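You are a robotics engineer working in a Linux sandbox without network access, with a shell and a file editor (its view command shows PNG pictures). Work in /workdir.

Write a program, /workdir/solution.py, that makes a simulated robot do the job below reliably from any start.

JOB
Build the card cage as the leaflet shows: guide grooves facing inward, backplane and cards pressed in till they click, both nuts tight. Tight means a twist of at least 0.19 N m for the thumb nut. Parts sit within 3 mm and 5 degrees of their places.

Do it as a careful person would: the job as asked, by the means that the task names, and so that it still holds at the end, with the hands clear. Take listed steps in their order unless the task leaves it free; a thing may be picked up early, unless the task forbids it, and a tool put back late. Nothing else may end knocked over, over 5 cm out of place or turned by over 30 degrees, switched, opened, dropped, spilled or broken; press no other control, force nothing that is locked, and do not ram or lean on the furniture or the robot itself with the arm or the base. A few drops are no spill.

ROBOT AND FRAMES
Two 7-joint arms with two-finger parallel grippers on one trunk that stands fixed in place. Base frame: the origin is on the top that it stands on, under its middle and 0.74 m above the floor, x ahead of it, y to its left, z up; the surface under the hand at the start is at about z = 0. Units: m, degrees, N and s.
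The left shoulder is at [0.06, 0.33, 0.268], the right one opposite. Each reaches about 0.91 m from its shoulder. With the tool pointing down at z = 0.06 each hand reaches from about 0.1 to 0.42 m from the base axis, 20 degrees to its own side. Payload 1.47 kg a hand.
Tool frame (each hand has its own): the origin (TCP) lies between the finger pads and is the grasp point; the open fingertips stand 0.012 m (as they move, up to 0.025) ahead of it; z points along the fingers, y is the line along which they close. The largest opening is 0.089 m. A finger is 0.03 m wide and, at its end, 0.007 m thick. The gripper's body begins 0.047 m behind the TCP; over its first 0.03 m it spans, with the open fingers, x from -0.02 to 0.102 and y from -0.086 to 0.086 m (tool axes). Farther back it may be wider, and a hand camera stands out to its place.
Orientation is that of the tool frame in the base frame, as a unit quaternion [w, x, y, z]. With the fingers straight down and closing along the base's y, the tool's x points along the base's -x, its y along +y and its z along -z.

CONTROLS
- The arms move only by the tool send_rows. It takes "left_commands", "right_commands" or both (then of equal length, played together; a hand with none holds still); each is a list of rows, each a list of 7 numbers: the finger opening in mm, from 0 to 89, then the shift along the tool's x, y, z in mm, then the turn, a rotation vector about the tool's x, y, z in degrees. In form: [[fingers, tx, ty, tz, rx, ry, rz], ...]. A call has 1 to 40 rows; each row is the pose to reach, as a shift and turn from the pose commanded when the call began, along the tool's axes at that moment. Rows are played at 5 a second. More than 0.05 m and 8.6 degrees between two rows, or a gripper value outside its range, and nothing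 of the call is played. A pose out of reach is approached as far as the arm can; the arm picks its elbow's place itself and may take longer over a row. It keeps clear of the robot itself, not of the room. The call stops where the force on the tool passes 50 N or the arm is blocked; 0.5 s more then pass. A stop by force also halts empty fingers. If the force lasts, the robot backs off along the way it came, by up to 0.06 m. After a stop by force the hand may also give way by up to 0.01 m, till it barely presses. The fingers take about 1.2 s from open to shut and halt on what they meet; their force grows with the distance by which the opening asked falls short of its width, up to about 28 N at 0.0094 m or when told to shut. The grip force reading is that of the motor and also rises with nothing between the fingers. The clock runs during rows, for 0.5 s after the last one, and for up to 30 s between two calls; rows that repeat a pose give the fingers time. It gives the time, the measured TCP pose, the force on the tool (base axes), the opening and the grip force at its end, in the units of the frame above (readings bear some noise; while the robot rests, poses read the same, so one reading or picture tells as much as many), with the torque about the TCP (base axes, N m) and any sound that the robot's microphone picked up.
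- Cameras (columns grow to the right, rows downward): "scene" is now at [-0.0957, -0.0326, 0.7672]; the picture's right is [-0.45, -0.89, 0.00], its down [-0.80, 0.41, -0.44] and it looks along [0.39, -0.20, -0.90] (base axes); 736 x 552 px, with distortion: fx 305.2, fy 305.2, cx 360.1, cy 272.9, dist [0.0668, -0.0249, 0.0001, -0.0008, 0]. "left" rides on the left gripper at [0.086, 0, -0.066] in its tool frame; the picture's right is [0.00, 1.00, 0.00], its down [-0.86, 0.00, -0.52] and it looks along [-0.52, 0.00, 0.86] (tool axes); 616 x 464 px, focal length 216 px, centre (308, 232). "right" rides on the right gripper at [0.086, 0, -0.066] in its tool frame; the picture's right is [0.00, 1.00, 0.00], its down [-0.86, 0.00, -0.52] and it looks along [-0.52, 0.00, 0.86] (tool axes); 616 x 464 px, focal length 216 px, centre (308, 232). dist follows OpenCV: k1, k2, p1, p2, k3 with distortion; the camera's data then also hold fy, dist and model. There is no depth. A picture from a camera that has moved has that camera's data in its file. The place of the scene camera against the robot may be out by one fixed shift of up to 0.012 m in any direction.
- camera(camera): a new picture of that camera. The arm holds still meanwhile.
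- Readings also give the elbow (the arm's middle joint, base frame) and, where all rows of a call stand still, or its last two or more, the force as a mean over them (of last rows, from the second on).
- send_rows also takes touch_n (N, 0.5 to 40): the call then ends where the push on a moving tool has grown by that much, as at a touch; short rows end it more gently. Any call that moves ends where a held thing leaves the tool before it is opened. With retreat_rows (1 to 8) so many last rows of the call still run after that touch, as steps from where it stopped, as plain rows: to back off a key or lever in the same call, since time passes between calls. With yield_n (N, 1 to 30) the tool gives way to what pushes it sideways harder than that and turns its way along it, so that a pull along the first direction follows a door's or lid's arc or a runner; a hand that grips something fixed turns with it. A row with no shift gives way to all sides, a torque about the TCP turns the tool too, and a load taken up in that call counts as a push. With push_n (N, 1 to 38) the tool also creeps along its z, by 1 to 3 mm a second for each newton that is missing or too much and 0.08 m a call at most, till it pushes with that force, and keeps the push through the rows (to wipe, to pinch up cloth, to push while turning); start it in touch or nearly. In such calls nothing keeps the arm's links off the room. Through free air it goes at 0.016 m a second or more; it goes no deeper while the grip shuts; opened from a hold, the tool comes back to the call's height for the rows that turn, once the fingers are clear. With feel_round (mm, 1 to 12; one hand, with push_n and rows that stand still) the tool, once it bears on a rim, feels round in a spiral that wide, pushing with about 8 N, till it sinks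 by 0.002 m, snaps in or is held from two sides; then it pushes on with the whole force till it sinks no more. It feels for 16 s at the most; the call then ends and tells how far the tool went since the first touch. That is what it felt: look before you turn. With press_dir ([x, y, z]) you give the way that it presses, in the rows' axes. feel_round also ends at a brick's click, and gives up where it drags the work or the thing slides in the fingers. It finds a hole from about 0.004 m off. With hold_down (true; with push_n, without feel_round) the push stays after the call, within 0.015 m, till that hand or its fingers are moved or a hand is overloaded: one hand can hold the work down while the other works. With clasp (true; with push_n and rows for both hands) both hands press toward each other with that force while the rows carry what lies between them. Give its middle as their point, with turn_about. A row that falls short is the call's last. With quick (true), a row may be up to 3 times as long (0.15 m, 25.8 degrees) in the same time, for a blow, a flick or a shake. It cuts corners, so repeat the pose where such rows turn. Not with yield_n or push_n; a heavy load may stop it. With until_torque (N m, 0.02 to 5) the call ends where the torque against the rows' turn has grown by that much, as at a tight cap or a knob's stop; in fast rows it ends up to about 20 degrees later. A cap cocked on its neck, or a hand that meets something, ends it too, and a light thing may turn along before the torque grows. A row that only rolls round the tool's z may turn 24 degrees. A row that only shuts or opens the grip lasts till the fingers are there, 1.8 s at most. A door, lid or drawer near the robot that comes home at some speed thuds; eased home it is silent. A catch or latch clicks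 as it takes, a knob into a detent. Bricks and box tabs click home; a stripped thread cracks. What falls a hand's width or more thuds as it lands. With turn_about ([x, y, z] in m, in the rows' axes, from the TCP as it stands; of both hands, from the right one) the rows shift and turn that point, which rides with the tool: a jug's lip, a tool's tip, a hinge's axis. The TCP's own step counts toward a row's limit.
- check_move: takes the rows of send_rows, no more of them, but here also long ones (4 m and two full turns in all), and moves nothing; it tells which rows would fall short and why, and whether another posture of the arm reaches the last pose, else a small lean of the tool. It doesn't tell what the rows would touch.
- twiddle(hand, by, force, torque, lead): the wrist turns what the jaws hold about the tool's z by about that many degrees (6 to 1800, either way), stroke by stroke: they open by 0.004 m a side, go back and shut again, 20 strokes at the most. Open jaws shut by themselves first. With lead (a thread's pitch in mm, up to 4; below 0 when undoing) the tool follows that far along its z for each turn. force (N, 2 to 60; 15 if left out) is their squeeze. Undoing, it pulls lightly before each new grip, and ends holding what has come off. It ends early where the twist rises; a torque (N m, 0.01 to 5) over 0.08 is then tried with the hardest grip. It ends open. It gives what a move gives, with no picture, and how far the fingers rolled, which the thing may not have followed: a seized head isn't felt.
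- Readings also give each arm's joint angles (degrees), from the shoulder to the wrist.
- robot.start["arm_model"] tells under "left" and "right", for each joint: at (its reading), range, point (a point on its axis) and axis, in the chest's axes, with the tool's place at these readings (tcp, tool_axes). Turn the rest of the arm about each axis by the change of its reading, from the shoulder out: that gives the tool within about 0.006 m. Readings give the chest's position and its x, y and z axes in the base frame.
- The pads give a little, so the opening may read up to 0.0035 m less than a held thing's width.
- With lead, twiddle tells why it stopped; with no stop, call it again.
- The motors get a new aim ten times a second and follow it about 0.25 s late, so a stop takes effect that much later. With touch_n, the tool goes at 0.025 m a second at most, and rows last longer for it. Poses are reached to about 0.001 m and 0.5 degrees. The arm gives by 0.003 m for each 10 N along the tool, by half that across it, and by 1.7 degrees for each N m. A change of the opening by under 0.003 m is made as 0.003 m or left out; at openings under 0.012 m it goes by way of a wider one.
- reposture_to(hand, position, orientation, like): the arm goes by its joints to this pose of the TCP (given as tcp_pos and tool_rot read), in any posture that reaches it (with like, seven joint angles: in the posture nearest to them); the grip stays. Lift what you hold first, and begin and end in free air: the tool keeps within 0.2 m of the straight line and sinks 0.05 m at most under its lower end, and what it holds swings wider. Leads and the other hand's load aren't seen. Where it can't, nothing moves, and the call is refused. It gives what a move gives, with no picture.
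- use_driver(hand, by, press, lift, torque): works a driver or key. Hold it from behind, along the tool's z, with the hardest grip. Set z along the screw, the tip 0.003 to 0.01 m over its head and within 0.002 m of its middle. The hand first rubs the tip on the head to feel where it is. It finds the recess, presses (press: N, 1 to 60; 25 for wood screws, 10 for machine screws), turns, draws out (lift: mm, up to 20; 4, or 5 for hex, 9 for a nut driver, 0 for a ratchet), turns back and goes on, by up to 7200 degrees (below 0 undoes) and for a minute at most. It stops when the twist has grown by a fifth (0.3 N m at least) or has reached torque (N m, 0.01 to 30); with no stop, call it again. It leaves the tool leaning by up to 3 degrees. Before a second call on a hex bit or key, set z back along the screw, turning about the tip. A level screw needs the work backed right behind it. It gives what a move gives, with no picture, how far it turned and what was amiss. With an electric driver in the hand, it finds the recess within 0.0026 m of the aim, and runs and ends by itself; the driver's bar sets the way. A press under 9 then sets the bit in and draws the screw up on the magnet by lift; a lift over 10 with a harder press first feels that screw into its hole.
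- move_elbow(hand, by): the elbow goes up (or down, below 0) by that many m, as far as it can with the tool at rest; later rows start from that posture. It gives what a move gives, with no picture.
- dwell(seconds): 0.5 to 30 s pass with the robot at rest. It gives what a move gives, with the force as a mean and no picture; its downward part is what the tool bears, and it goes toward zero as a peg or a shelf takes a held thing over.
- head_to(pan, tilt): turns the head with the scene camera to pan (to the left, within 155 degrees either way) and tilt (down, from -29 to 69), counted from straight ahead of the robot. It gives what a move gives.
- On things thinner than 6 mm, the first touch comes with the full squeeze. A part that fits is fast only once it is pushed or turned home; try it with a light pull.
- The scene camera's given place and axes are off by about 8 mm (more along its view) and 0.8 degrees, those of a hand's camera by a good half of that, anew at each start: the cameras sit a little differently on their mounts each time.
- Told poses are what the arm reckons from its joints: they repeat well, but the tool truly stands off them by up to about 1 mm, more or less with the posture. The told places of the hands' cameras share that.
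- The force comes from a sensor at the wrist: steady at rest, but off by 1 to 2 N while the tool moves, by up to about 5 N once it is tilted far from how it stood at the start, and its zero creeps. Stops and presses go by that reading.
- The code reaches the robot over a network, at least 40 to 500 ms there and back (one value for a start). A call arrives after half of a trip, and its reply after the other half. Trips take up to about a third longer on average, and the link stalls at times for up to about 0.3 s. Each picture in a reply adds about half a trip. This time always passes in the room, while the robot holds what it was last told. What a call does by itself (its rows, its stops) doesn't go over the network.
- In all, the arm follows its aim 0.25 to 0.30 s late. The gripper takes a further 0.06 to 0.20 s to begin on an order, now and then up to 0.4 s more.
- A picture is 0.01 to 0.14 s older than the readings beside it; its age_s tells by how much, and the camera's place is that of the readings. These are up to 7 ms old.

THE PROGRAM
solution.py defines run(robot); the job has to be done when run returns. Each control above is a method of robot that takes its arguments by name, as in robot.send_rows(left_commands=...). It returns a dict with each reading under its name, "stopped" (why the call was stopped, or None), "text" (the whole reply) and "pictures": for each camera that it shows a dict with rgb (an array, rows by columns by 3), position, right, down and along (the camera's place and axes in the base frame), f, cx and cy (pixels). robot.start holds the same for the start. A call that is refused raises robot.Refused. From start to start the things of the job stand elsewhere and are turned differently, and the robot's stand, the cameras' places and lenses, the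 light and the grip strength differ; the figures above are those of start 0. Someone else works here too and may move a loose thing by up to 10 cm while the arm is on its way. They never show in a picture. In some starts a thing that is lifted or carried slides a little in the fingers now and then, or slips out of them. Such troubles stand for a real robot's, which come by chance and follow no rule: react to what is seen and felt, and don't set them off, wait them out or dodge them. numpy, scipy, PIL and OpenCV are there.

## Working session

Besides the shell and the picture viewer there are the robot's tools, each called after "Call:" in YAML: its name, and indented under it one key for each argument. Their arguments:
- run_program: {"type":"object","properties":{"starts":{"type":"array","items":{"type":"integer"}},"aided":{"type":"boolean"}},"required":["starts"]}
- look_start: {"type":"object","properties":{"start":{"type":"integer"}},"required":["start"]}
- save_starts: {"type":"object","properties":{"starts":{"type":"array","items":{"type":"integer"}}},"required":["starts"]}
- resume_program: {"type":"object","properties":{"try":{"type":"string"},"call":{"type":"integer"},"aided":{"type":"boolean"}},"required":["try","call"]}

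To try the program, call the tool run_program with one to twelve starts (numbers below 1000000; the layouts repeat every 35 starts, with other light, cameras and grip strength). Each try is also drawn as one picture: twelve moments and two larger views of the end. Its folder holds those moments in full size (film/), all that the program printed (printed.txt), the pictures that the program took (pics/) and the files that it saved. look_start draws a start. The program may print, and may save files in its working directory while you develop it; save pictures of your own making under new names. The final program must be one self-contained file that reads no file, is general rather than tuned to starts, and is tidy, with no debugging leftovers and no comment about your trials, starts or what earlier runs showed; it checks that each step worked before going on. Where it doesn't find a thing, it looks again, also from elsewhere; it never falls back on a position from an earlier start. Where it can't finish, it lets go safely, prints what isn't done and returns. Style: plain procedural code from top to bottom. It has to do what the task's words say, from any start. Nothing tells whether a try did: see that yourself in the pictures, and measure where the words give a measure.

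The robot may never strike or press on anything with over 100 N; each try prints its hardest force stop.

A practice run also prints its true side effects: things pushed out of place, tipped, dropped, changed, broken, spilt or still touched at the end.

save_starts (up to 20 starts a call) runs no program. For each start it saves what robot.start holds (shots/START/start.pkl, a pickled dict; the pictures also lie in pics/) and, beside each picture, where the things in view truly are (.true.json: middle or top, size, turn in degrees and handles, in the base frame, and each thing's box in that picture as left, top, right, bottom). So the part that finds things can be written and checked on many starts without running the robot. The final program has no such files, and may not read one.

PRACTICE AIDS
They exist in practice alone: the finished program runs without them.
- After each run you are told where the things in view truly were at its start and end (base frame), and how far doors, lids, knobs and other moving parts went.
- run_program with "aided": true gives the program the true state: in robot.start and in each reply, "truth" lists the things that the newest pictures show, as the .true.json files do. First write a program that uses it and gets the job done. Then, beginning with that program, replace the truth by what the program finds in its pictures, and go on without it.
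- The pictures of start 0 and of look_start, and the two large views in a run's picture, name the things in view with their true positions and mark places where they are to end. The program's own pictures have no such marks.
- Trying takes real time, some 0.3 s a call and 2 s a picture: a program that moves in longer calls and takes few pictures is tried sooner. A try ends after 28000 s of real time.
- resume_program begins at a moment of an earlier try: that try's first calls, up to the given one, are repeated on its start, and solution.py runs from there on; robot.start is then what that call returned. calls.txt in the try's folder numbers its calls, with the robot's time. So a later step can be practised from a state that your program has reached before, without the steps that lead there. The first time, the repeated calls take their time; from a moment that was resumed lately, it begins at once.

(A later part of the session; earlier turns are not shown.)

```bash
cd /workdir && cat src/d_see.py src/e_find.py src/f_world.py
```

```text
# ---------------------------------------------------------------- what is known of the room
# Each thing has a shape and a pose; the pose counts from what it rides on: the bench (None), a thing or a hand.

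state = {}
things = {}


def put(name, T, base=None):
    """Notes that the thing is at this pose of the base frame and from now on rides on the base."""
    things[name].update(base=base, pose=inv(where(base)) @ T)


def where(name):
    if name is None:
        return np.eye(4)
    if name in HANDS:
        return state['tool'][name]
    return where(things[name]['base']) @ things[name]['pose']


def family(name):
    """The thing and all that rides on it."""
    return [name] + [member for other in things if things[other]['base'] == name for member in family(other)]


def blocks(T, boxes):
    """Boxes given in a frame, as the poses of their middles and their half sizes."""
    frames = np.repeat(T[None], len(boxes), 0)
    frames[:, :3, 3] = carry(T, boxes.mean(1))
    return frames, (boxes[:, 1] - boxes[:, 0]) / 2


def joined(parts):
    parts = list(parts) + [(np.zeros((0, 4, 4)), np.zeros((0, 3)))]
    return np.concatenate([part[0] for part in parts]), np.concatenate([part[1] for part in parts])


def solids(names):
    return joined(blocks(where(name), things[name]['shape']['boxes']) for name in names)


def overlap(ours, theirs, margin):
    """Whether any of our blocks comes nearer than the margin to any of theirs (by separating axes)."""
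    (A, a), (B, b) = ours, theirs
    span = B[None, :, :3, 3] - A[:, None, :3, 3]
    extent = np.einsum('nij,nj->ni', abs(A[:, :3, :3]), a)[:, None] + np.einsum('nij,nj->ni', abs(B[:, :3, :3]), b)
    i, j = np.nonzero((abs(span) < extent + margin).all(2))
    U, V = A[i, :3, :3].transpose(0, 2, 1), B[j, :3, :3].transpose(0, 2, 1)
    axes = np.concatenate([U, V, unit(np.cross(U[:, :, None], V[:, None] + 1e-6)).reshape(-1, 9, 3)], 1)
    gaps = abs(np.einsum('nki,ni->nk', axes, span[i, j]))
    for W, half in ((U, a[i]), (V, b[j])):
        gaps -= np.einsum('nkm,nm->nk', abs(np.einsum('nki,nmi->nkm', axes, W)), half)
    return bool((gaps.max(1) < margin).any())


# ---------------------------------------------------------------- pictures

MOUNT = pose(86.45, 0, -66.1, ry=-31.147) @ pose(rz=90)


def slopes_of(rgb):
    smooth = cv2.GaussianBlur(rgb.astype(np.float32), (0, 0), 0.6)
    return [cv2.Scharr(smooth, -1, dx, 1 - dx, scale=1 / 32) for dx in (1, 0)]


def make_view(hand, picture, gap):
    camera = np.eye(4)
    camera[:3, :3] = Rotation.from_matrix(np.array([picture[k] for k in ('right', 'down', 'along')]).T).as_matrix()
    camera[:3, 3] = np.array(picture['position']) * 1000
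    return {'hand': hand, 'camera': camera, 'tool': camera @ inv(MOUNT), 'gap': gap, 'rgb': picture['rgb'],
            'slopes': slopes_of(picture['rgb']), 'f': picture['f'], 'centre': np.array([picture['cx'], picture['cy']]) - 0.5}


def eye(view):
    """The camera's true pose: the told one, corrected for how it sits on its mount."""
    return view['camera'] @ state['mount'][view['hand']]


def project(view, X):
    return X[..., :2] / np.maximum(X[..., 2:], 1.0) * view['f'] + view['centre']


def in_picture(view, pixels, margin):
    return (pixels > margin).all(-1) & (pixels < np.array(view['rgb'].shape[1::-1]) - 1 - margin).all(-1)


def hidden(origin, points, frames, halves):
    """Which sight lines from the origin to the points pass through one of the blocks."""
    start = np.einsum('bi,bij->bj', origin - frames[:, :3, 3], frames[:, :3, :3]).astype(np.float32)
    near, far = 0.0, 1.0
    for k in range(3):
        ray = ((points - origin) @ frames[:, :3, k].T).astype(np.float32) + 1e-6
        a, b = (-halves[:, k] - start[:, k]).astype(np.float32) / ray, (halves[:, k] - start[:, k]).astype(np.float32) / ray
        near, far = np.maximum(near, np.minimum(a, b)), np.minimum(far, np.maximum(a, b))
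    return (near < far).any(1)


def visible_edges(name, view):
    """The edge samples of a thing and its riders that the view should show, in the thing's frame."""
    members, T, origin = family(name), where(name), eye(view)[:3, 3]
    rows = []
    for member in members:
        U, edges = where(member), things[member]['shape']['edges']
        rows.append(np.c_[carry(U, edges[:, :3]), edges[:, 3:6] @ U[:3, :3].T, edges[:, 6:9] @ U[:3, :3].T, edges[:, 9:]])
    point, along, normal, shade, radius = np.split(np.concatenate(rows), [3, 6, 9, 10], axis=1)
    sight = unit(origin - point)
    point = point + np.nan_to_num(radius) * unit(np.cross(along, sight))
    seen = ((normal * sight).sum(1) > 0.1) | ~normal.any(1)
    seen &= ~np.isnan(radius[:, 0]) | ((np.cross(along, normal) * sight).sum(1) < 0.1)
    seen &= (abs((along * sight).sum(1)) < 0.97) & in_picture(view, project(view, carry(inv(eye(view)), point)), 4)
    seen = np.flatnonzero(seen & ((point - origin) @ eye(view)[:3, 2] > 25))
    own, others = solids(members), solids(other for other in things if other not in members)
    screens = [(own[0], own[1] - 0.2)]
    if name != 'fingers':
        screens += [(others[0], others[1] + 1.0), blocks(view['tool'], gripper_boxes(view['gap'])[1:])]
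    seen = seen[~hidden(origin, point[seen] + 1.5 * sight[seen], *joined(screens))]
    return carry(inv(T), point[seen]), along[seen] @ T[:3, :3], shade[seen, 0]


def trace(view, T, samples, reach):
    """Looks across each sample for edges in the picture.

    Returns their weights and offsets (pixels), and how the offsets change with the thing's and the camera's pose.
    """
    point, along, shade = samples
    U = inv(eye(view)) @ T
    X = carry(U, point)
    pixel = project(view, X)
    tangent = unit(project(view, X + along @ U[:3, :3].T) - pixel)
    across = np.c_[tangent[:, 1], -tangent[:, 0]]
    steps = np.arange(-2 * reach - 1, 2 * reach + 2) / 2
    at = (pixel[:, None] + steps[:, None] * across[:, None]).astype(np.float32)
    gx, gy = (cv2.remap(slope, at, None, cv2.INTER_CUBIC) for slope in view['slopes'])
    rise = gx * across[:, None, :1] + gy * across[:, None, 1:]
    strength = np.sqrt((rise ** 2).mean(2))
    a, b, c = strength[:, :-2], strength[:, 1:-1], strength[:, 2:]
    square = ((rise ** 2).sum(2) > 0.8 * (gx ** 2 + gy ** 2).sum(2)) & (rise.sum(2) * shade[:, None] >= 0)
    weight = np.where((b >= a) & (b > c) & (b > 2) & square[:, 1:-1], b / (b + 5), 0)
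    offset = steps[1:-1] + 0.25 * (a - c) / np.minimum(a - 2 * b + c, -1e-3)
    g = np.c_[across * view['f'], -(across * (pixel - view['centre'])).sum(1)] / X[:, 2:]
    h = g @ U[:3, :3]
    return weight, offset, np.c_[h, np.radians(np.cross(point, h))], -np.c_[g, np.radians(np.cross(X, g))]


def fit(pairs, spreads, mount_spread=(0,) * 6, search=True):
    """Moves things, and the camera on its mount, till their edges lie on those in the pictures.

    pairs lists (thing, view); spreads gives for each thing how unsure its six freedoms are, in its own axes.
    Returns the share of the edge samples that were matched.
    """
    names, hand = list(spreads), pairs[0][1]['hand']
    spread = np.r_[np.ravel([spreads[name] for name in names]), mount_spread] + 1e-4
    total, chance = np.zeros(len(spread)), np.random.default_rng(0)
    for stage, width in enumerate((1.0, 0.35) * search + (0, 0, 0, 0)):
        if stage in (0, 2):
            samples = [visible_edges(name, view) for name, view in pairs]
        weights, offsets, slopes, reach = [], [], [], 24 if width else 4
        for (name, view), some in zip(pairs, samples):
            if len(some[0]):
                weight, offset, by_thing, by_mount = trace(view, where(name), some, reach)
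                slope = np.zeros((len(weight), len(spread)))
                slope[:, 6 * names.index(name):][:, :6], slope[:, -6:] = by_thing, by_mount
                weights.append(weight), offsets.append(offset), slopes.append(slope)
        if sum(map(len, weights)) < 12:
            return 0.0
        weight, offset, slope = np.concatenate(weights), np.concatenate(offsets), np.concatenate(slopes)
        if width:
            step = best_shift(weight, slope, spread * width, chance)
        else:
            scale = (1.5, 1.0, 0.7, 0.6)[stage - 2 * search]
            weight = weight / (1 + (offset / scale) ** 2) ** 2
            nearest = np.arange(len(weight)), weight.argmax(1)
            weight, offset = weight[nearest], offset[nearest]
            normal = slope.T @ (slope * weight[:, None]) + np.diag(spread ** -2)
            step = np.linalg.solve(normal, slope.T @ (weight * offset) - total / spread ** 2)
        total += step
        for k, name in enumerate(names):
            things[name]['pose'] = things[name]['pose'] @ pose(*step[6 * k:6 * k + 6])
        state['mount'][hand] = state['mount'][hand] @ pose(*step[-6:])
    return float(np.mean((weight > 0) & (abs(offset - slope @ step) < 0.9)))


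def best_shift(weight, slope, spread, chance):
    """Of many random changes of pose, the one that lays most samples on edges."""
    some = chance.permutation(len(weight))[:600]
    weight, slope = weight[some], slope[some]
    shifts = chance.normal(size=(3000, len(spread))) * spread * chance.uniform(0.3, 1.3, (3000, 1))
    blur = 1.2 + 0.3 * np.sqrt((slope ** 2 @ spread ** 2).mean())
    cells = np.arange(weight.shape[1])
    merit = np.minimum(weight @ np.exp(-0.5 * ((cells[:, None] - cells) / blur) ** 2), 0.8)
    cell = np.clip(np.rint(2 * shifts @ slope.T).astype(int) + len(cells) // 2, 0, len(cells) - 1)
    return shifts[merit[np.arange(len(some)), cell].sum(1).argmax()]


# ---------------------------------------------------------------- finding things by their colours
# Ranges of brightness, warmth and greenness, as logarithms against the colour of the mat.

PAINT = {'mat': ((-0.6, -0.14, -0.08), (0.35, 0.15, 0.08)), 'black': ((-4, -0.1, -0.2), (-0.55, 0.8, 0.12)),
         'steel': ((-0.7, 0.18, -0.1), (0.7, 0.52, 0.06)), 'white': ((-0.1, 0.3, -0.1), (1.2, 0.8, 0.1)),
         'red': ((-1.0, 0.9, -1.5), (0.5, 4, -0.2)), 'green': ((-0.9, -0.3, 0.25), (0.4, 0.6, 1.5)),
         'blue': ((-0.8, -2.5, -0.4), (0.5, -0.25, 0.1)), 'yellow': ((-0.7, 0.85, 0.08), (0.7, 4, 1.2))}
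CELL = 4.0
MAP_CORNER, MAP_SIZE = np.array([-100, -700]), (200, 350)
CORNERS = np.array([(x, y, z) for x in (-1, 1) for y in (-1, 1) for z in (-1, 1)], float)


def painted(view, colour):
    """Where the picture has that colour, as ones and zeros."""
    if 'tones' not in view:
        rgb = cv2.GaussianBlur(view['rgb'].astype(np.float32), (0, 0), 0.7) + 6
        upper = rgb[:260:4, ::4].reshape(-1, 3)
        blueness = upper[:, 2] / upper[:, 0]
        low, high = np.percentile(blueness, [78, 95])
        r, g, b = cv2.split(np.log(rgb / np.median(upper[(blueness >= low) & (blueness <= high)], 0)))
        view['tones'] = cv2.merge([(r + g + b) / 3, r - b, g - (r + b) / 2])
    ranges = [PAINT[c] for c in (COLOURS if colour == 'vivid' else [colour])]
    return np.max([cv2.inRange(view['tones'], np.array(low), np.array(high)) for low, high in ranges], 0) / np.float32(255)


def outlook(view, screens):
    """How well each pixel shows the bench: best straight down, not at all behind the gripper or the screens."""
    E = eye(view)
    rows, columns = np.indices(view['rgb'].shape[:2], np.float32)
    x, y = (columns - view['centre'][0]) / view['f'], (rows - view['centre'][1]) / view['f']
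    steep = -(E[2, 0] * x + E[2, 1] * y + E[2, 2]) / np.sqrt(1 + x * x + y * y)
    weight = (np.maximum(steep, 0) ** 2 * (400 / E[2, 3]) ** 2).astype(np.float32)
    for frame, half in zip(*joined([screens, blocks(view['tool'], gripper_boxes(view['gap'])[1:])])):
        X = carry(inv(E) @ frame, CORNERS * half)
        cuts = [a + (b - a) * (10 - a[2]) / (b[2] - a[2]) for a in X[X[:, 2] < 10] for b in X[X[:, 2] > 10]]
        if (X[:, 2] > 10).any():
            pixels = project(view, np.array([*X[X[:, 2] > 10], *cuts]))
            cv2.fillConvexPoly(weight, cv2.convexHull(np.rint(pixels).astype(np.int32)), 0)
    return weight


def colour_maps(views, wanted, corner, size, screens):
    """Plans of the bench, one for each (colour, height): the share of the views that show the colour there."""
    shown, seen = np.full((2, len(wanted), size[1], size[0]), 0.03, np.float32)
    shown *= 0.2
    for view in views:
        weight, U = outlook(view, screens), inv(eye(view))
        K = np.array([[view['f'], 0, view['centre'][0]], [0, view['f'], view['centre'][1]], [0, 0, 1]])
        for k, (colour, z) in enumerate(wanted):
            H = K @ U[:3] @ np.array([[CELL, 0, corner[0]], [0, CELL, corner[1]], [0, 0, z], [0, 0, 1]])
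            for plan, picture in ((shown[k], weight * painted(view, colour)), (seen[k], weight)):
                plan += cv2.warpPerspective(picture, H, tuple(size), flags=cv2.INTER_LINEAR | cv2.WARP_INVERSE_MAP)
    return shown / seen


def likely_places(name, views, middle, reach):
    """The free poses on the bench, within reach (x, y) of the middle, at which the thing's colours fit best."""
    groups = things[name]['shape']['colours']
    frames, halves = solids(other for other in things if other not in family(name))
    border = int(max(np.linalg.norm(points, axis=1).max() for _, _, points in groups) / CELL) + 2
    half = np.ceil(np.array(reach) / CELL).astype(int)
    corner = np.array(middle) - (half + border) * CELL
    maps = colour_maps(views, [group[:2] for group in groups], corner, 2 * (half + border) + 1, (frames, halves + 4))
    yaws = np.arange(0, things[name]['symmetry'], 5.0)
    score = np.ones((len(yaws), 2 * half[1] + 1, 2 * half[0] + 1), np.float32)
    for plan, (_, _, points) in zip(maps, groups):
        for layer, yaw in zip(score, yaws):
            cells = np.rint(points @ pose(rz=yaw)[:2, :2].T / CELL).astype(int) + border
            layer *= sum(plan[j:j + layer.shape[0], i:i + layer.shape[1]] for i, j in cells) / len(cells)
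    places = []
    for _ in range(8):
        k, j, i = np.unravel_index(score.argmax(), score.shape)
        match, T = score[k, j, i] ** (1 / len(groups)), pose(*corner + CELL * (np.array([i, j]) + border), rz=yaws[k])
        if match > 0.55 and not overlap(blocks(T, things[name]['shape']['boxes'][:1]), (frames, halves), -4):
            places.append((match, T))
        score[abs(wrap(yaws - yaws[k])) < 30, max(j - 7, 0):j + 8, max(i - 7, 0):i + 8] = 0
    return [place for place in places[:5] if place[0] > 0.85 * places[0][0]]


def clearest(name, views, count):
    """The views that show most of the thing, all from one hand."""
    def worth(view):
        return len(visible_edges(name, view)[0]) / np.linalg.norm(where(name)[:3, 3] - view['camera'][:3, 3]) ** 2
    views = sorted(views, key=worth, reverse=True)
    return [view for view in views if view['hand'] == views[0]['hand']][:count]


def find(name, views, middle=(300, 0), reach=(560, 920), least=0.5):
    """Searches the views for the thing and leaves it at the best place; tells whether it is really there."""
    before, results = things[name]['pose'], [(0.0, 0.0, None)]
    for colour_match, T in likely_places(name, views, middle, reach):
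        put(name, T)
        pairs = [(name, view) for view in clearest(name, views, 3)]
        fit(pairs, {name: (6, 6, 0, 0, 0, 2.5)})
        results.append((colour_match, fit(pairs, {name: (2, 2, 1.5, 0.3, 0.3, 1)}), where(name)))
        _log('   cand', name, twist(where(name))[[0, 1, 5]], round(colour_match, 2), round(results[-1][1], 2))
    _, edge_match, T = max(results, key=lambda result: result[0] + result[1])
    things[name]['pose'] = T if edge_match > least else before
    return edge_match > least


GUIDES = [f'guide {k + 1}' for k in range(8)]
CARDS = [f'{colour} card' for colour in COLOURS]
NUTS = ['first nut', 'second nut']
NOWHERE = pose(z=-5000)


def list_things():
    def add(name, its_shape, T=NOWHERE, base=None, symmetry=360):
        things[name] = {'shape': its_shape, 'pose': T, 'base': base, 'symmetry': symmetry, 'tried': [], 'seated': False}

    things.clear()
    add('trunk', shape([], round_boxes(0, 62, 52) + [box(-22, 0, 60, 132, 216, 70), box(-55, 0, 132, 800, 150, 70)]), pose())
    for hand in HANDS:
        add(hand + ' column', shape([], round_boxes(0, 330, 66)), pose(*SHOULDER[hand][:2]))
    add('leaflet', easel_shape())
    add('sheet', sheet_shape(), pose(z=4, rx=60), 'leaflet')
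    add('rack', rack_shape())
    for name, x in zip(CARDS, RACK_SLOTS):
        add(name, card_shape(), pose(x, 0, 4), 'rack')
    add('holder', holder_shape(), symmetry=180)
    for k, name in enumerate(GUIDES):
        add(name, guide_shape(), pose(rz=180 * (k // 4)) @ pose(SLOTS[k % 4], 26, 4.4), 'holder')
    add('cage', cage_shape())
    add('backplane', board_shape())
    add('bar', bar_shape(), symmetry=180)
    for name in NUTS:
        add(name, nut_shape(), symmetry=1)


def calibrate(views, names):
    """Finds how a camera sits on its mount, from the fingers and from things that it saw from several sides.

    The fingers stand out dark when the brightest of all the pictures is taken at each pixel.
    """
    fingers = {**views[0], 'slopes': slopes_of(np.max([view['rgb'] for view in views], 0))}
    things['fingers'] = {'shape': fingers_shape(fingers['gap']), 'pose': fingers['tool'], 'base': None}
    spreads = {'fingers': (0,) * 6, **{name: (3, 3, 1, 0.2, 0.2, 1.5) for name in names}}
    pairs = [('fingers', fingers)] + [(name, view) for name in names for view in views]
    for name in names:
        fit([(name, view) for view in clearest(name, views, 3)], {name: (2, 2, 1.5, 0, 0, 0.7)})
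    for shift in (6, 3, 1):
        turn = 0.4 if names else 0
        match = fit(pairs, spreads, (shift, shift, shift, turn, turn, turn + 0.1), search=not names)
    del things['fingers']
    return match
```

```bash
cd /workdir && cat src/g_plan.py src/h_move.py
```

```text
# ---------------------------------------------------------------- choosing grips and ways
# For each kind of part, where it can be held: the place of the fingertips (x, y, z), the heading of the hand,
# the part's width there, and what speaks against that grip.

HOLDS = {'backplane': [(x, y, 3.6, 90, 12.2, 2 if abs(x) < 40 else 45) for x, (y, _) in zip(SLOTS, CONNECTORS)],
         'guide': [(0, 0, 67, 90, 14, 0), (0, 0, 67, 0, 12, 12)],
         'card': [(0, 0, 83.6, 90, 12.6, 0), (0, 0, 83.6, 0, 33.5, 25)],
         'bar': [(0, y, 3.5, 90, 16, abs(y) / 2) for y in (0, -40, 40, -82, 82)],
         'nut': [(0, 0, 3, 90, 24.8, 0)]}
LEANS = (0, -10, 10, -20, 20, -30, 30, -45, -55)
CLEARANCE = 14.0
CRUISE = 150.0
BERTH = {'trunk': 4, 'leaflet': 10, 'sheet': 10}


def kind(name):
    return next(word for word in name.split() if word in HOLDS)


def load_of(hand):
    return next((name for name in things if things[name]['base'] == hand), None)


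def obstacles(*ignored):
    """All that a hand must keep clear of."""
    parts = [blocks(pose(), box(0, 0, -50, 0, 4000, 4000)[None])]
    for name in things:
        if name not in ignored and 'column' not in name:
            frames, halves = solids([name])
            parts.append((frames, halves + BERTH.get(name, 0)))
    return joined(parts)


def hand_blocks(gap, name=None, grip=None):
    """The gripper, with some room round all but its pads, and the part in that grip, in the tool frame."""
    frames, halves = blocks(pose(), gripper_boxes(gap))
    parts = [(frames, halves + np.array([5, 5, 3, 0, 2, 2, 0, 2, 2])[:, None])]
    return joined(parts + ([blocks(inv(grip), things[name]['shape']['boxes'])] if name else []))


def raised(T, hand_parts, floor=CRUISE):
    """The pose lifted till all of the hand and its load is above the floor."""
    frames = T @ hand_parts[0]
    lowest = (frames[:, 2, 3] - (abs(frames[:, 2, :3]) * hand_parts[1]).sum(1)).min()
    return moved(T, (0, 0, max(floor - lowest, 0)))


def meets_column(hand, T, parts):
    """Whether the hand's parts come too near a column; that of the other arm has its bulky joints on top."""
    frames, heights, wrist = T @ parts[0], np.arange(0, 340, 12.0), carry(T, (0, 0, -200))
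    for side in HANDS:
        if np.linalg.norm(wrist[:2] - SHOULDER[side][:2]) < (130 if side == hand else 200):
            return True
        axis = np.c_[np.tile(SHOULDER[side][:2], (len(heights), 1)), heights]
        inside = np.einsum('nki,nij->nkj', axis - frames[:, None, :3, 3], frames[:, :3, :3])
        distance = np.linalg.norm(np.maximum(abs(inside) - parts[1][:, None], 0), axis=2)
        if (distance < np.where((heights > 150) & (side != hand), 118, 72)).any():
            return True
    return False


def strain(hand, T, gap, room, name=None, grip=None):
    """How hard it is for the arm to come straight down to the pose; infinite where it can't."""
    gripper, loaded = hand_blocks(gap), hand_blocks(gap, name, grip)
    top, worst = raised(T, loaded), 0.0
    for share in (0, 1, 0.25, 0.5, 0.75):
        U = moved(T, share * (top[:3, 3] - T[:3, 3]))
        joints = posture(hand, U)
        if joints is None or meets_column(hand, U, gripper):
            return np.inf
        if overlap((U @ gripper[0], gripper[1]), room, 0.8 + 6 * (share == 1)):
            return np.inf
        distance = bearing(hand, U)[0]
        worst = max(worst, abs(joints[2]) / 3 + abs(joints[6]) / 30 + max(270 - distance, distance - 560, 0) / 10)
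    return worst


def grips_of(name):
    """The tool poses in the part's frame by which it can be held: (cost, pose, width), the easiest first."""
    grips = []
    for x, y, z, heading, width, cost in HOLDS[kind(name)]:
        for lean in LEANS:
            for turn in (0, 180):
                G = downward(x, y, 0, heading + turn, lean) @ pose(np.clip(-0.3 * lean, -9, 9), 0, -fingertip(width))
                corners = carry(G, [(side * 15, 0, fingertip(width)) for side in (1, -1)])
                grips.append((cost + abs(lean), moved(G, (0, 0, z - corners[:, 2].min())), width))
    return sorted(grips, key=lambda grip: grip[0])


def alike(name, T):
    """The poses in which the part lies just as at T."""
    return [T @ pose(rz=turn) for turn in range(0, 360, max(things[name]['symmetry'], 30))]


def plan(name, goals, lift=0.0):
    """The easiest way to bring the part to one of the goals; its cost is infinite if there is none.

    lift is how far above the goal the hand lets go. A grip that was tried before counts as harder.
    """
    room, best = obstacles(name), {'cost': np.inf}
    for number, (cost, grip, width) in enumerate(grips_of(name)):
        if cost > best['cost']:
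            break
        opening = width + CLEARANCE
        for hand in HANDS:
            take, T = min(((strain(hand, T @ grip, opening, room, name, grip), T) for T in alike(name, where(name))),
                          key=lambda choice: choice[0])
            for goal in goals if take < np.inf else []:
                give = strain(hand, moved(goal @ grip, (0, 0, lift)), opening, room, name, grip)
                total = cost + take + give + 6 * (hand in state['parked']) + 12 * things[name]['tried'].count((hand, number))
                if total < best['cost']:
                    best = dict(cost=total, hand=hand, start=T, goal=goal, grip=grip, width=width, number=number)
    return best


def is_bare(T, boxes):
    """Whether the first look round showed nothing but mat under and about the boxes at this pose."""
    xs, ys, _ = np.linspace(boxes[:, 0].min(0) - 15, boxes[:, 1].max(0) + 15, 11).T
    i, j = np.rint((carry(T, [(x, y, 0) for x in xs for y in ys])[:, :2] - MAP_CORNER) / CELL).astype(int).T
    return state['mat'][j, i].min() > 0.45


def plan_relay(name, goals, lift):
    """A way to lay the part down on a bare spot of the mat from which it can go on to the goals."""
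    before, boxes = dict(things[name]), things[name]['shape']['boxes']
    room = solids(other for other in things if other != name)
    stops = [pose(x, y, 0, rz=turn) for x in range(130, 471, 30) for y in range(-420, 421, 30)
             for turn in range(0, min(things[name]['symmetry'], 180), 45)]
    stops = [T for T in stops if is_bare(T, boxes) and not overlap(blocks(T, boxes), room, 22)]
    stops.sort(key=lambda T: max(bearing(hand, T)[0] for hand in HANDS) + np.linalg.norm(T[:2, 3] - (330, 0)))
    choices = []
    for T in stops[:30]:
        first = plan(name, alike(name, T) + [T @ pose(rz=180)])
        if first['cost'] < np.inf:
            put(name, first['goal'])
            choices.append({**first, 'cost': first['cost'] + plan(name, goals, lift)['cost'] + 30, 'relay': True})
            things[name].update(before)
        if sum(choice['cost'] < np.inf for choice in choices) == 3:
            break
    return min(choices + [{'cost': np.inf}], key=lambda choice: choice['cost'])


def plan_shift():
    """How to slide the chassis so far off the arms' columns that a hand can turn the nuts: hand, grip and shift.

    Returns None if there is no need or no way.
    """
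    def leeway(T):
        return min(bearing(hand, T @ pose(*stud))[0] for hand in HANDS for stud in STUDS)

    T, others = where('cage'), solids(name for name in things if name not in family('cage'))
    grips = [downward(x, y, 17 + fingertip(18), turn) for x in SLOTS[1:3] for y in (-52, 52) for turn in (0, 180)]
    for length in range(3, 43, 3) if leeway(T) < 150 else ():
        shifts = [carry(pose(rz=direction), (length, 0, 0)) for direction in range(0, 360, 15)]
        choices = [(strain(hand, T @ grip, 32, obstacles()) + strain(hand, moved(T, shift) @ grip, 32, obstacles('cage'))
                    + 6 * (hand in state['parked']) - grip[1, 3] / 10, hand, grip, shift)
                   for shift in shifts if leeway(moved(T, shift)) > 156
                   if not overlap(blocks(moved(T, shift), things['cage']['shape']['boxes']), others, 6)
                   for hand in HANDS for grip in grips]
        if any(choice[0] < np.inf for choice in choices):
            return min(choices, key=lambda choice: choice[0])[1:]
    return None


def seats(name):
    """The poses in the cage's frame at which a part may end."""
    if name == 'backplane':
        return [pose(z=14)]
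    if name == 'bar':
        return [pose(0, 30, 103, rz=turn) for turn in (90, -90)]
    if name in CARDS:
        return [pose(SLOTS[CARDS.index(name)], 0, 21)]
    if name in NUTS:
        return alike(name, pose(*STUDS[NUTS.index(name)], 115))
    count = sum(things[guide]['base'] == 'cage' for guide in GUIDES if guide != name)
    return [pose(rz=180 * (count // 4)) @ pose(SLOTS[count % 4], 52, 9)]


# ---------------------------------------------------------------- moving the arms
# Whatever goes amiss raises a RuntimeError, upon which the step is tried anew.

SIDE = {'left': 1, 'right': -1}
HIGH = 330.0


def reading(hand):
    T = np.eye(4)
    T[:3, :3] = Rotation.from_quat(np.roll(state['reply'][hand + '_tool_rot'], -1)).as_matrix()
    T[:3, 3] = np.array(state['reply'][hand + '_tcp_pos']) * 1000
    return T


def sensed(hand, what):
    return np.array(state['reply'][f'{hand}_{what}'], float)


def gap_of(hand):
    return 1000 * float(sensed(hand, 'finger_gap'))


def aim_of(hand):
    return state['aim'][hand]


def note_reply(reply):
    state['reply'] = reply
    state['clicks'] += 'snap' in reply['text']
    for hand in HANDS:
        state['tool'][hand] = reading(hand)


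def use(control, **arguments):
    """Uses a control that moves the robot; returns why it was stopped, or ''."""
    try:
        note_reply(getattr(state['robot'], control)(**arguments))
    except state['robot'].Refused as refusal:
        raise RuntimeError(f'{control} was refused: {refusal}')
    return state['reply']['stopped'] or ''


def look(hand):
    """A picture from the hand's camera, whose told place is freed of its mean offset from the arm's readings."""
    view = make_view(hand, state['robot'].camera(camera=hand)['pictures'][hand], gap_of(hand))
    state['offsets'][hand].append(reading(hand)[:3, 3] - view['tool'][:3, 3])
    for key in ('camera', 'tool'):
        view[key] = moved(view[key], np.mean(state['offsets'][hand][-12:], 0))
    state['tool'][hand] = view['tool']
    return view


def move(hand, *way, gap=None, rests=0, turn=8.0, touch=None):
    """Takes the tool along straight lines through these poses; tells whether a touch (N) stopped it."""
    state['gap'][hand] = state['gap'][hand] if gap is None else gap
    start = state['aim'][hand]
    path = [start]
    for T in way:
        corner, change = path[-1], twist(inv(path[-1]) @ T)
        count = int(max(np.linalg.norm(change[:3]) / 45, np.linalg.norm(change[3:]) / turn)) + 1
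        path += [corner @ pose(*change * (k + 1) / count) for k in range(count)]
    rows = [[float(state['gap'][hand]), *twist(inv(start) @ T).tolist()] for T in path[len(way) > 0:] + path[-1:] * rests]
    stop = use('send_rows', **{hand + '_commands': rows}, **({'touch_n': touch} if touch else {}))
    short = 'out of reach' in state['reply']['text']
    state['aim'][hand] = reading(hand) if stop or short else path[-1]
    if short or (stop and not (touch and 'the force on the tool' in stop)):
        raise RuntimeError(stop or f'the {hand} arm does not reach')
    return bool(stop)


def swing(hand, T):
    """Takes the tool to the pose by the arm's joints."""
    joints = posture(hand, T)
    if joints is None:
        raise RuntimeError(f'the {hand} arm does not reach')
    stop = use('reposture_to', hand=hand, position=(T[:3, 3] / 1000).tolist(), like=joints.tolist(),
               orientation=np.roll(Rotation.from_matrix(T[:3, :3]).as_quat(), 1).tolist())
    state['aim'][hand] = reading(hand) if stop else T
    if stop:
        raise RuntimeError(stop)


def loaded_hand(hand):
    name = load_of(hand)
    return hand_blocks(gap_of(hand), name, name and inv(things[name]['pose']))


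def rise(hand, gap=None):
    """Lifts the hand straight up, gently at first, to where it can travel."""
    start = aim_of(hand)
    height = raised(start, loaded_hand(hand))[2, 3] - start[2, 3]
    if height > 1 or gap is not None:
        move(hand, *[moved(start, (0, 0, z)) for z in (4, 12, 26) if z < height], moved(start, (0, 0, height)), gap=gap)


def clashes(hand, way, limit):
    """At how many places the hand would come too near something on this way; counts no further than the limit."""
    parts, room, joints, count = loaded_hand(hand), obstacles(load_of(hand)), sensed(hand, 'joint angles'), 0
    for T in way:
        start, joints = joints, posture(hand, T)
        if joints is None:
            return np.inf
        for share in np.linspace(0, 1, 3 + int(abs(joints - start).max() / 3))[1:-1]:
            U = tool_at(hand, start + share * (joints - start))
            count += overlap((U @ parts[0], parts[1]), room, 5) or meets_column(hand, U, parts)
            if count >= limit:
                return count
    return count


def travel(hand, T):
    """Brings the hand through free air to the pose: directly, or else by a way round."""
    start, chance = aim_of(hand), np.random.default_rng(0)
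    if np.linalg.norm(twist(inv(start) @ T)) < 15:
        move(hand, T, rests=1)
        return
    ends = [bearing(hand, U)[1] for U in (start, T)]
    low, high = (230, min(ends) - 25, 260, -160), (480, max(ends) + 25, 420, 160)
    ways = [[T]] + [[moved(U, (0, 0, z)) for U in (start, T)] + [T] for z in (40, 90)]
    ways += [[upright(hand, *chance.uniform(low, high)) for _ in range(1 + k // 60)] + [T] for k in range(160)]
    fewest, best = np.inf, [T]
    for way in ways:
        count = clashes(hand, way, fewest)
        if count < fewest:
            fewest, best = count, way
        if count == 0:
            break
    _log('   way round', len(best), fewest) if len(best) > 1 or fewest else 0
    for U in best:
        swing(hand, U)


def park(hand):
    """Draws the arm in and puts it away on its own side."""
    travel(hand, upright(hand, 210, bearing(hand, aim_of(hand))[1], HIGH))
    swing(hand, upright(hand, 210, 105 * SIDE[hand], HIGH))
    swing(hand, upright(hand, 380, 105 * SIDE[hand], HIGH))
    state['parked'].add(hand)


def go(hand, T):
    """Brings the hand to the pose, with the other arm out of its way."""
    for other in HANDS:
        if other != hand and other not in state['parked']:
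            park(other)
    if hand in state['parked']:
        swing(hand, upright(hand, 210, 105 * SIDE[hand], HIGH))
        swing(hand, upright(hand, 210, bearing(hand, T)[1], HIGH))
        state['parked'].remove(hand)
    travel(hand, T)
```

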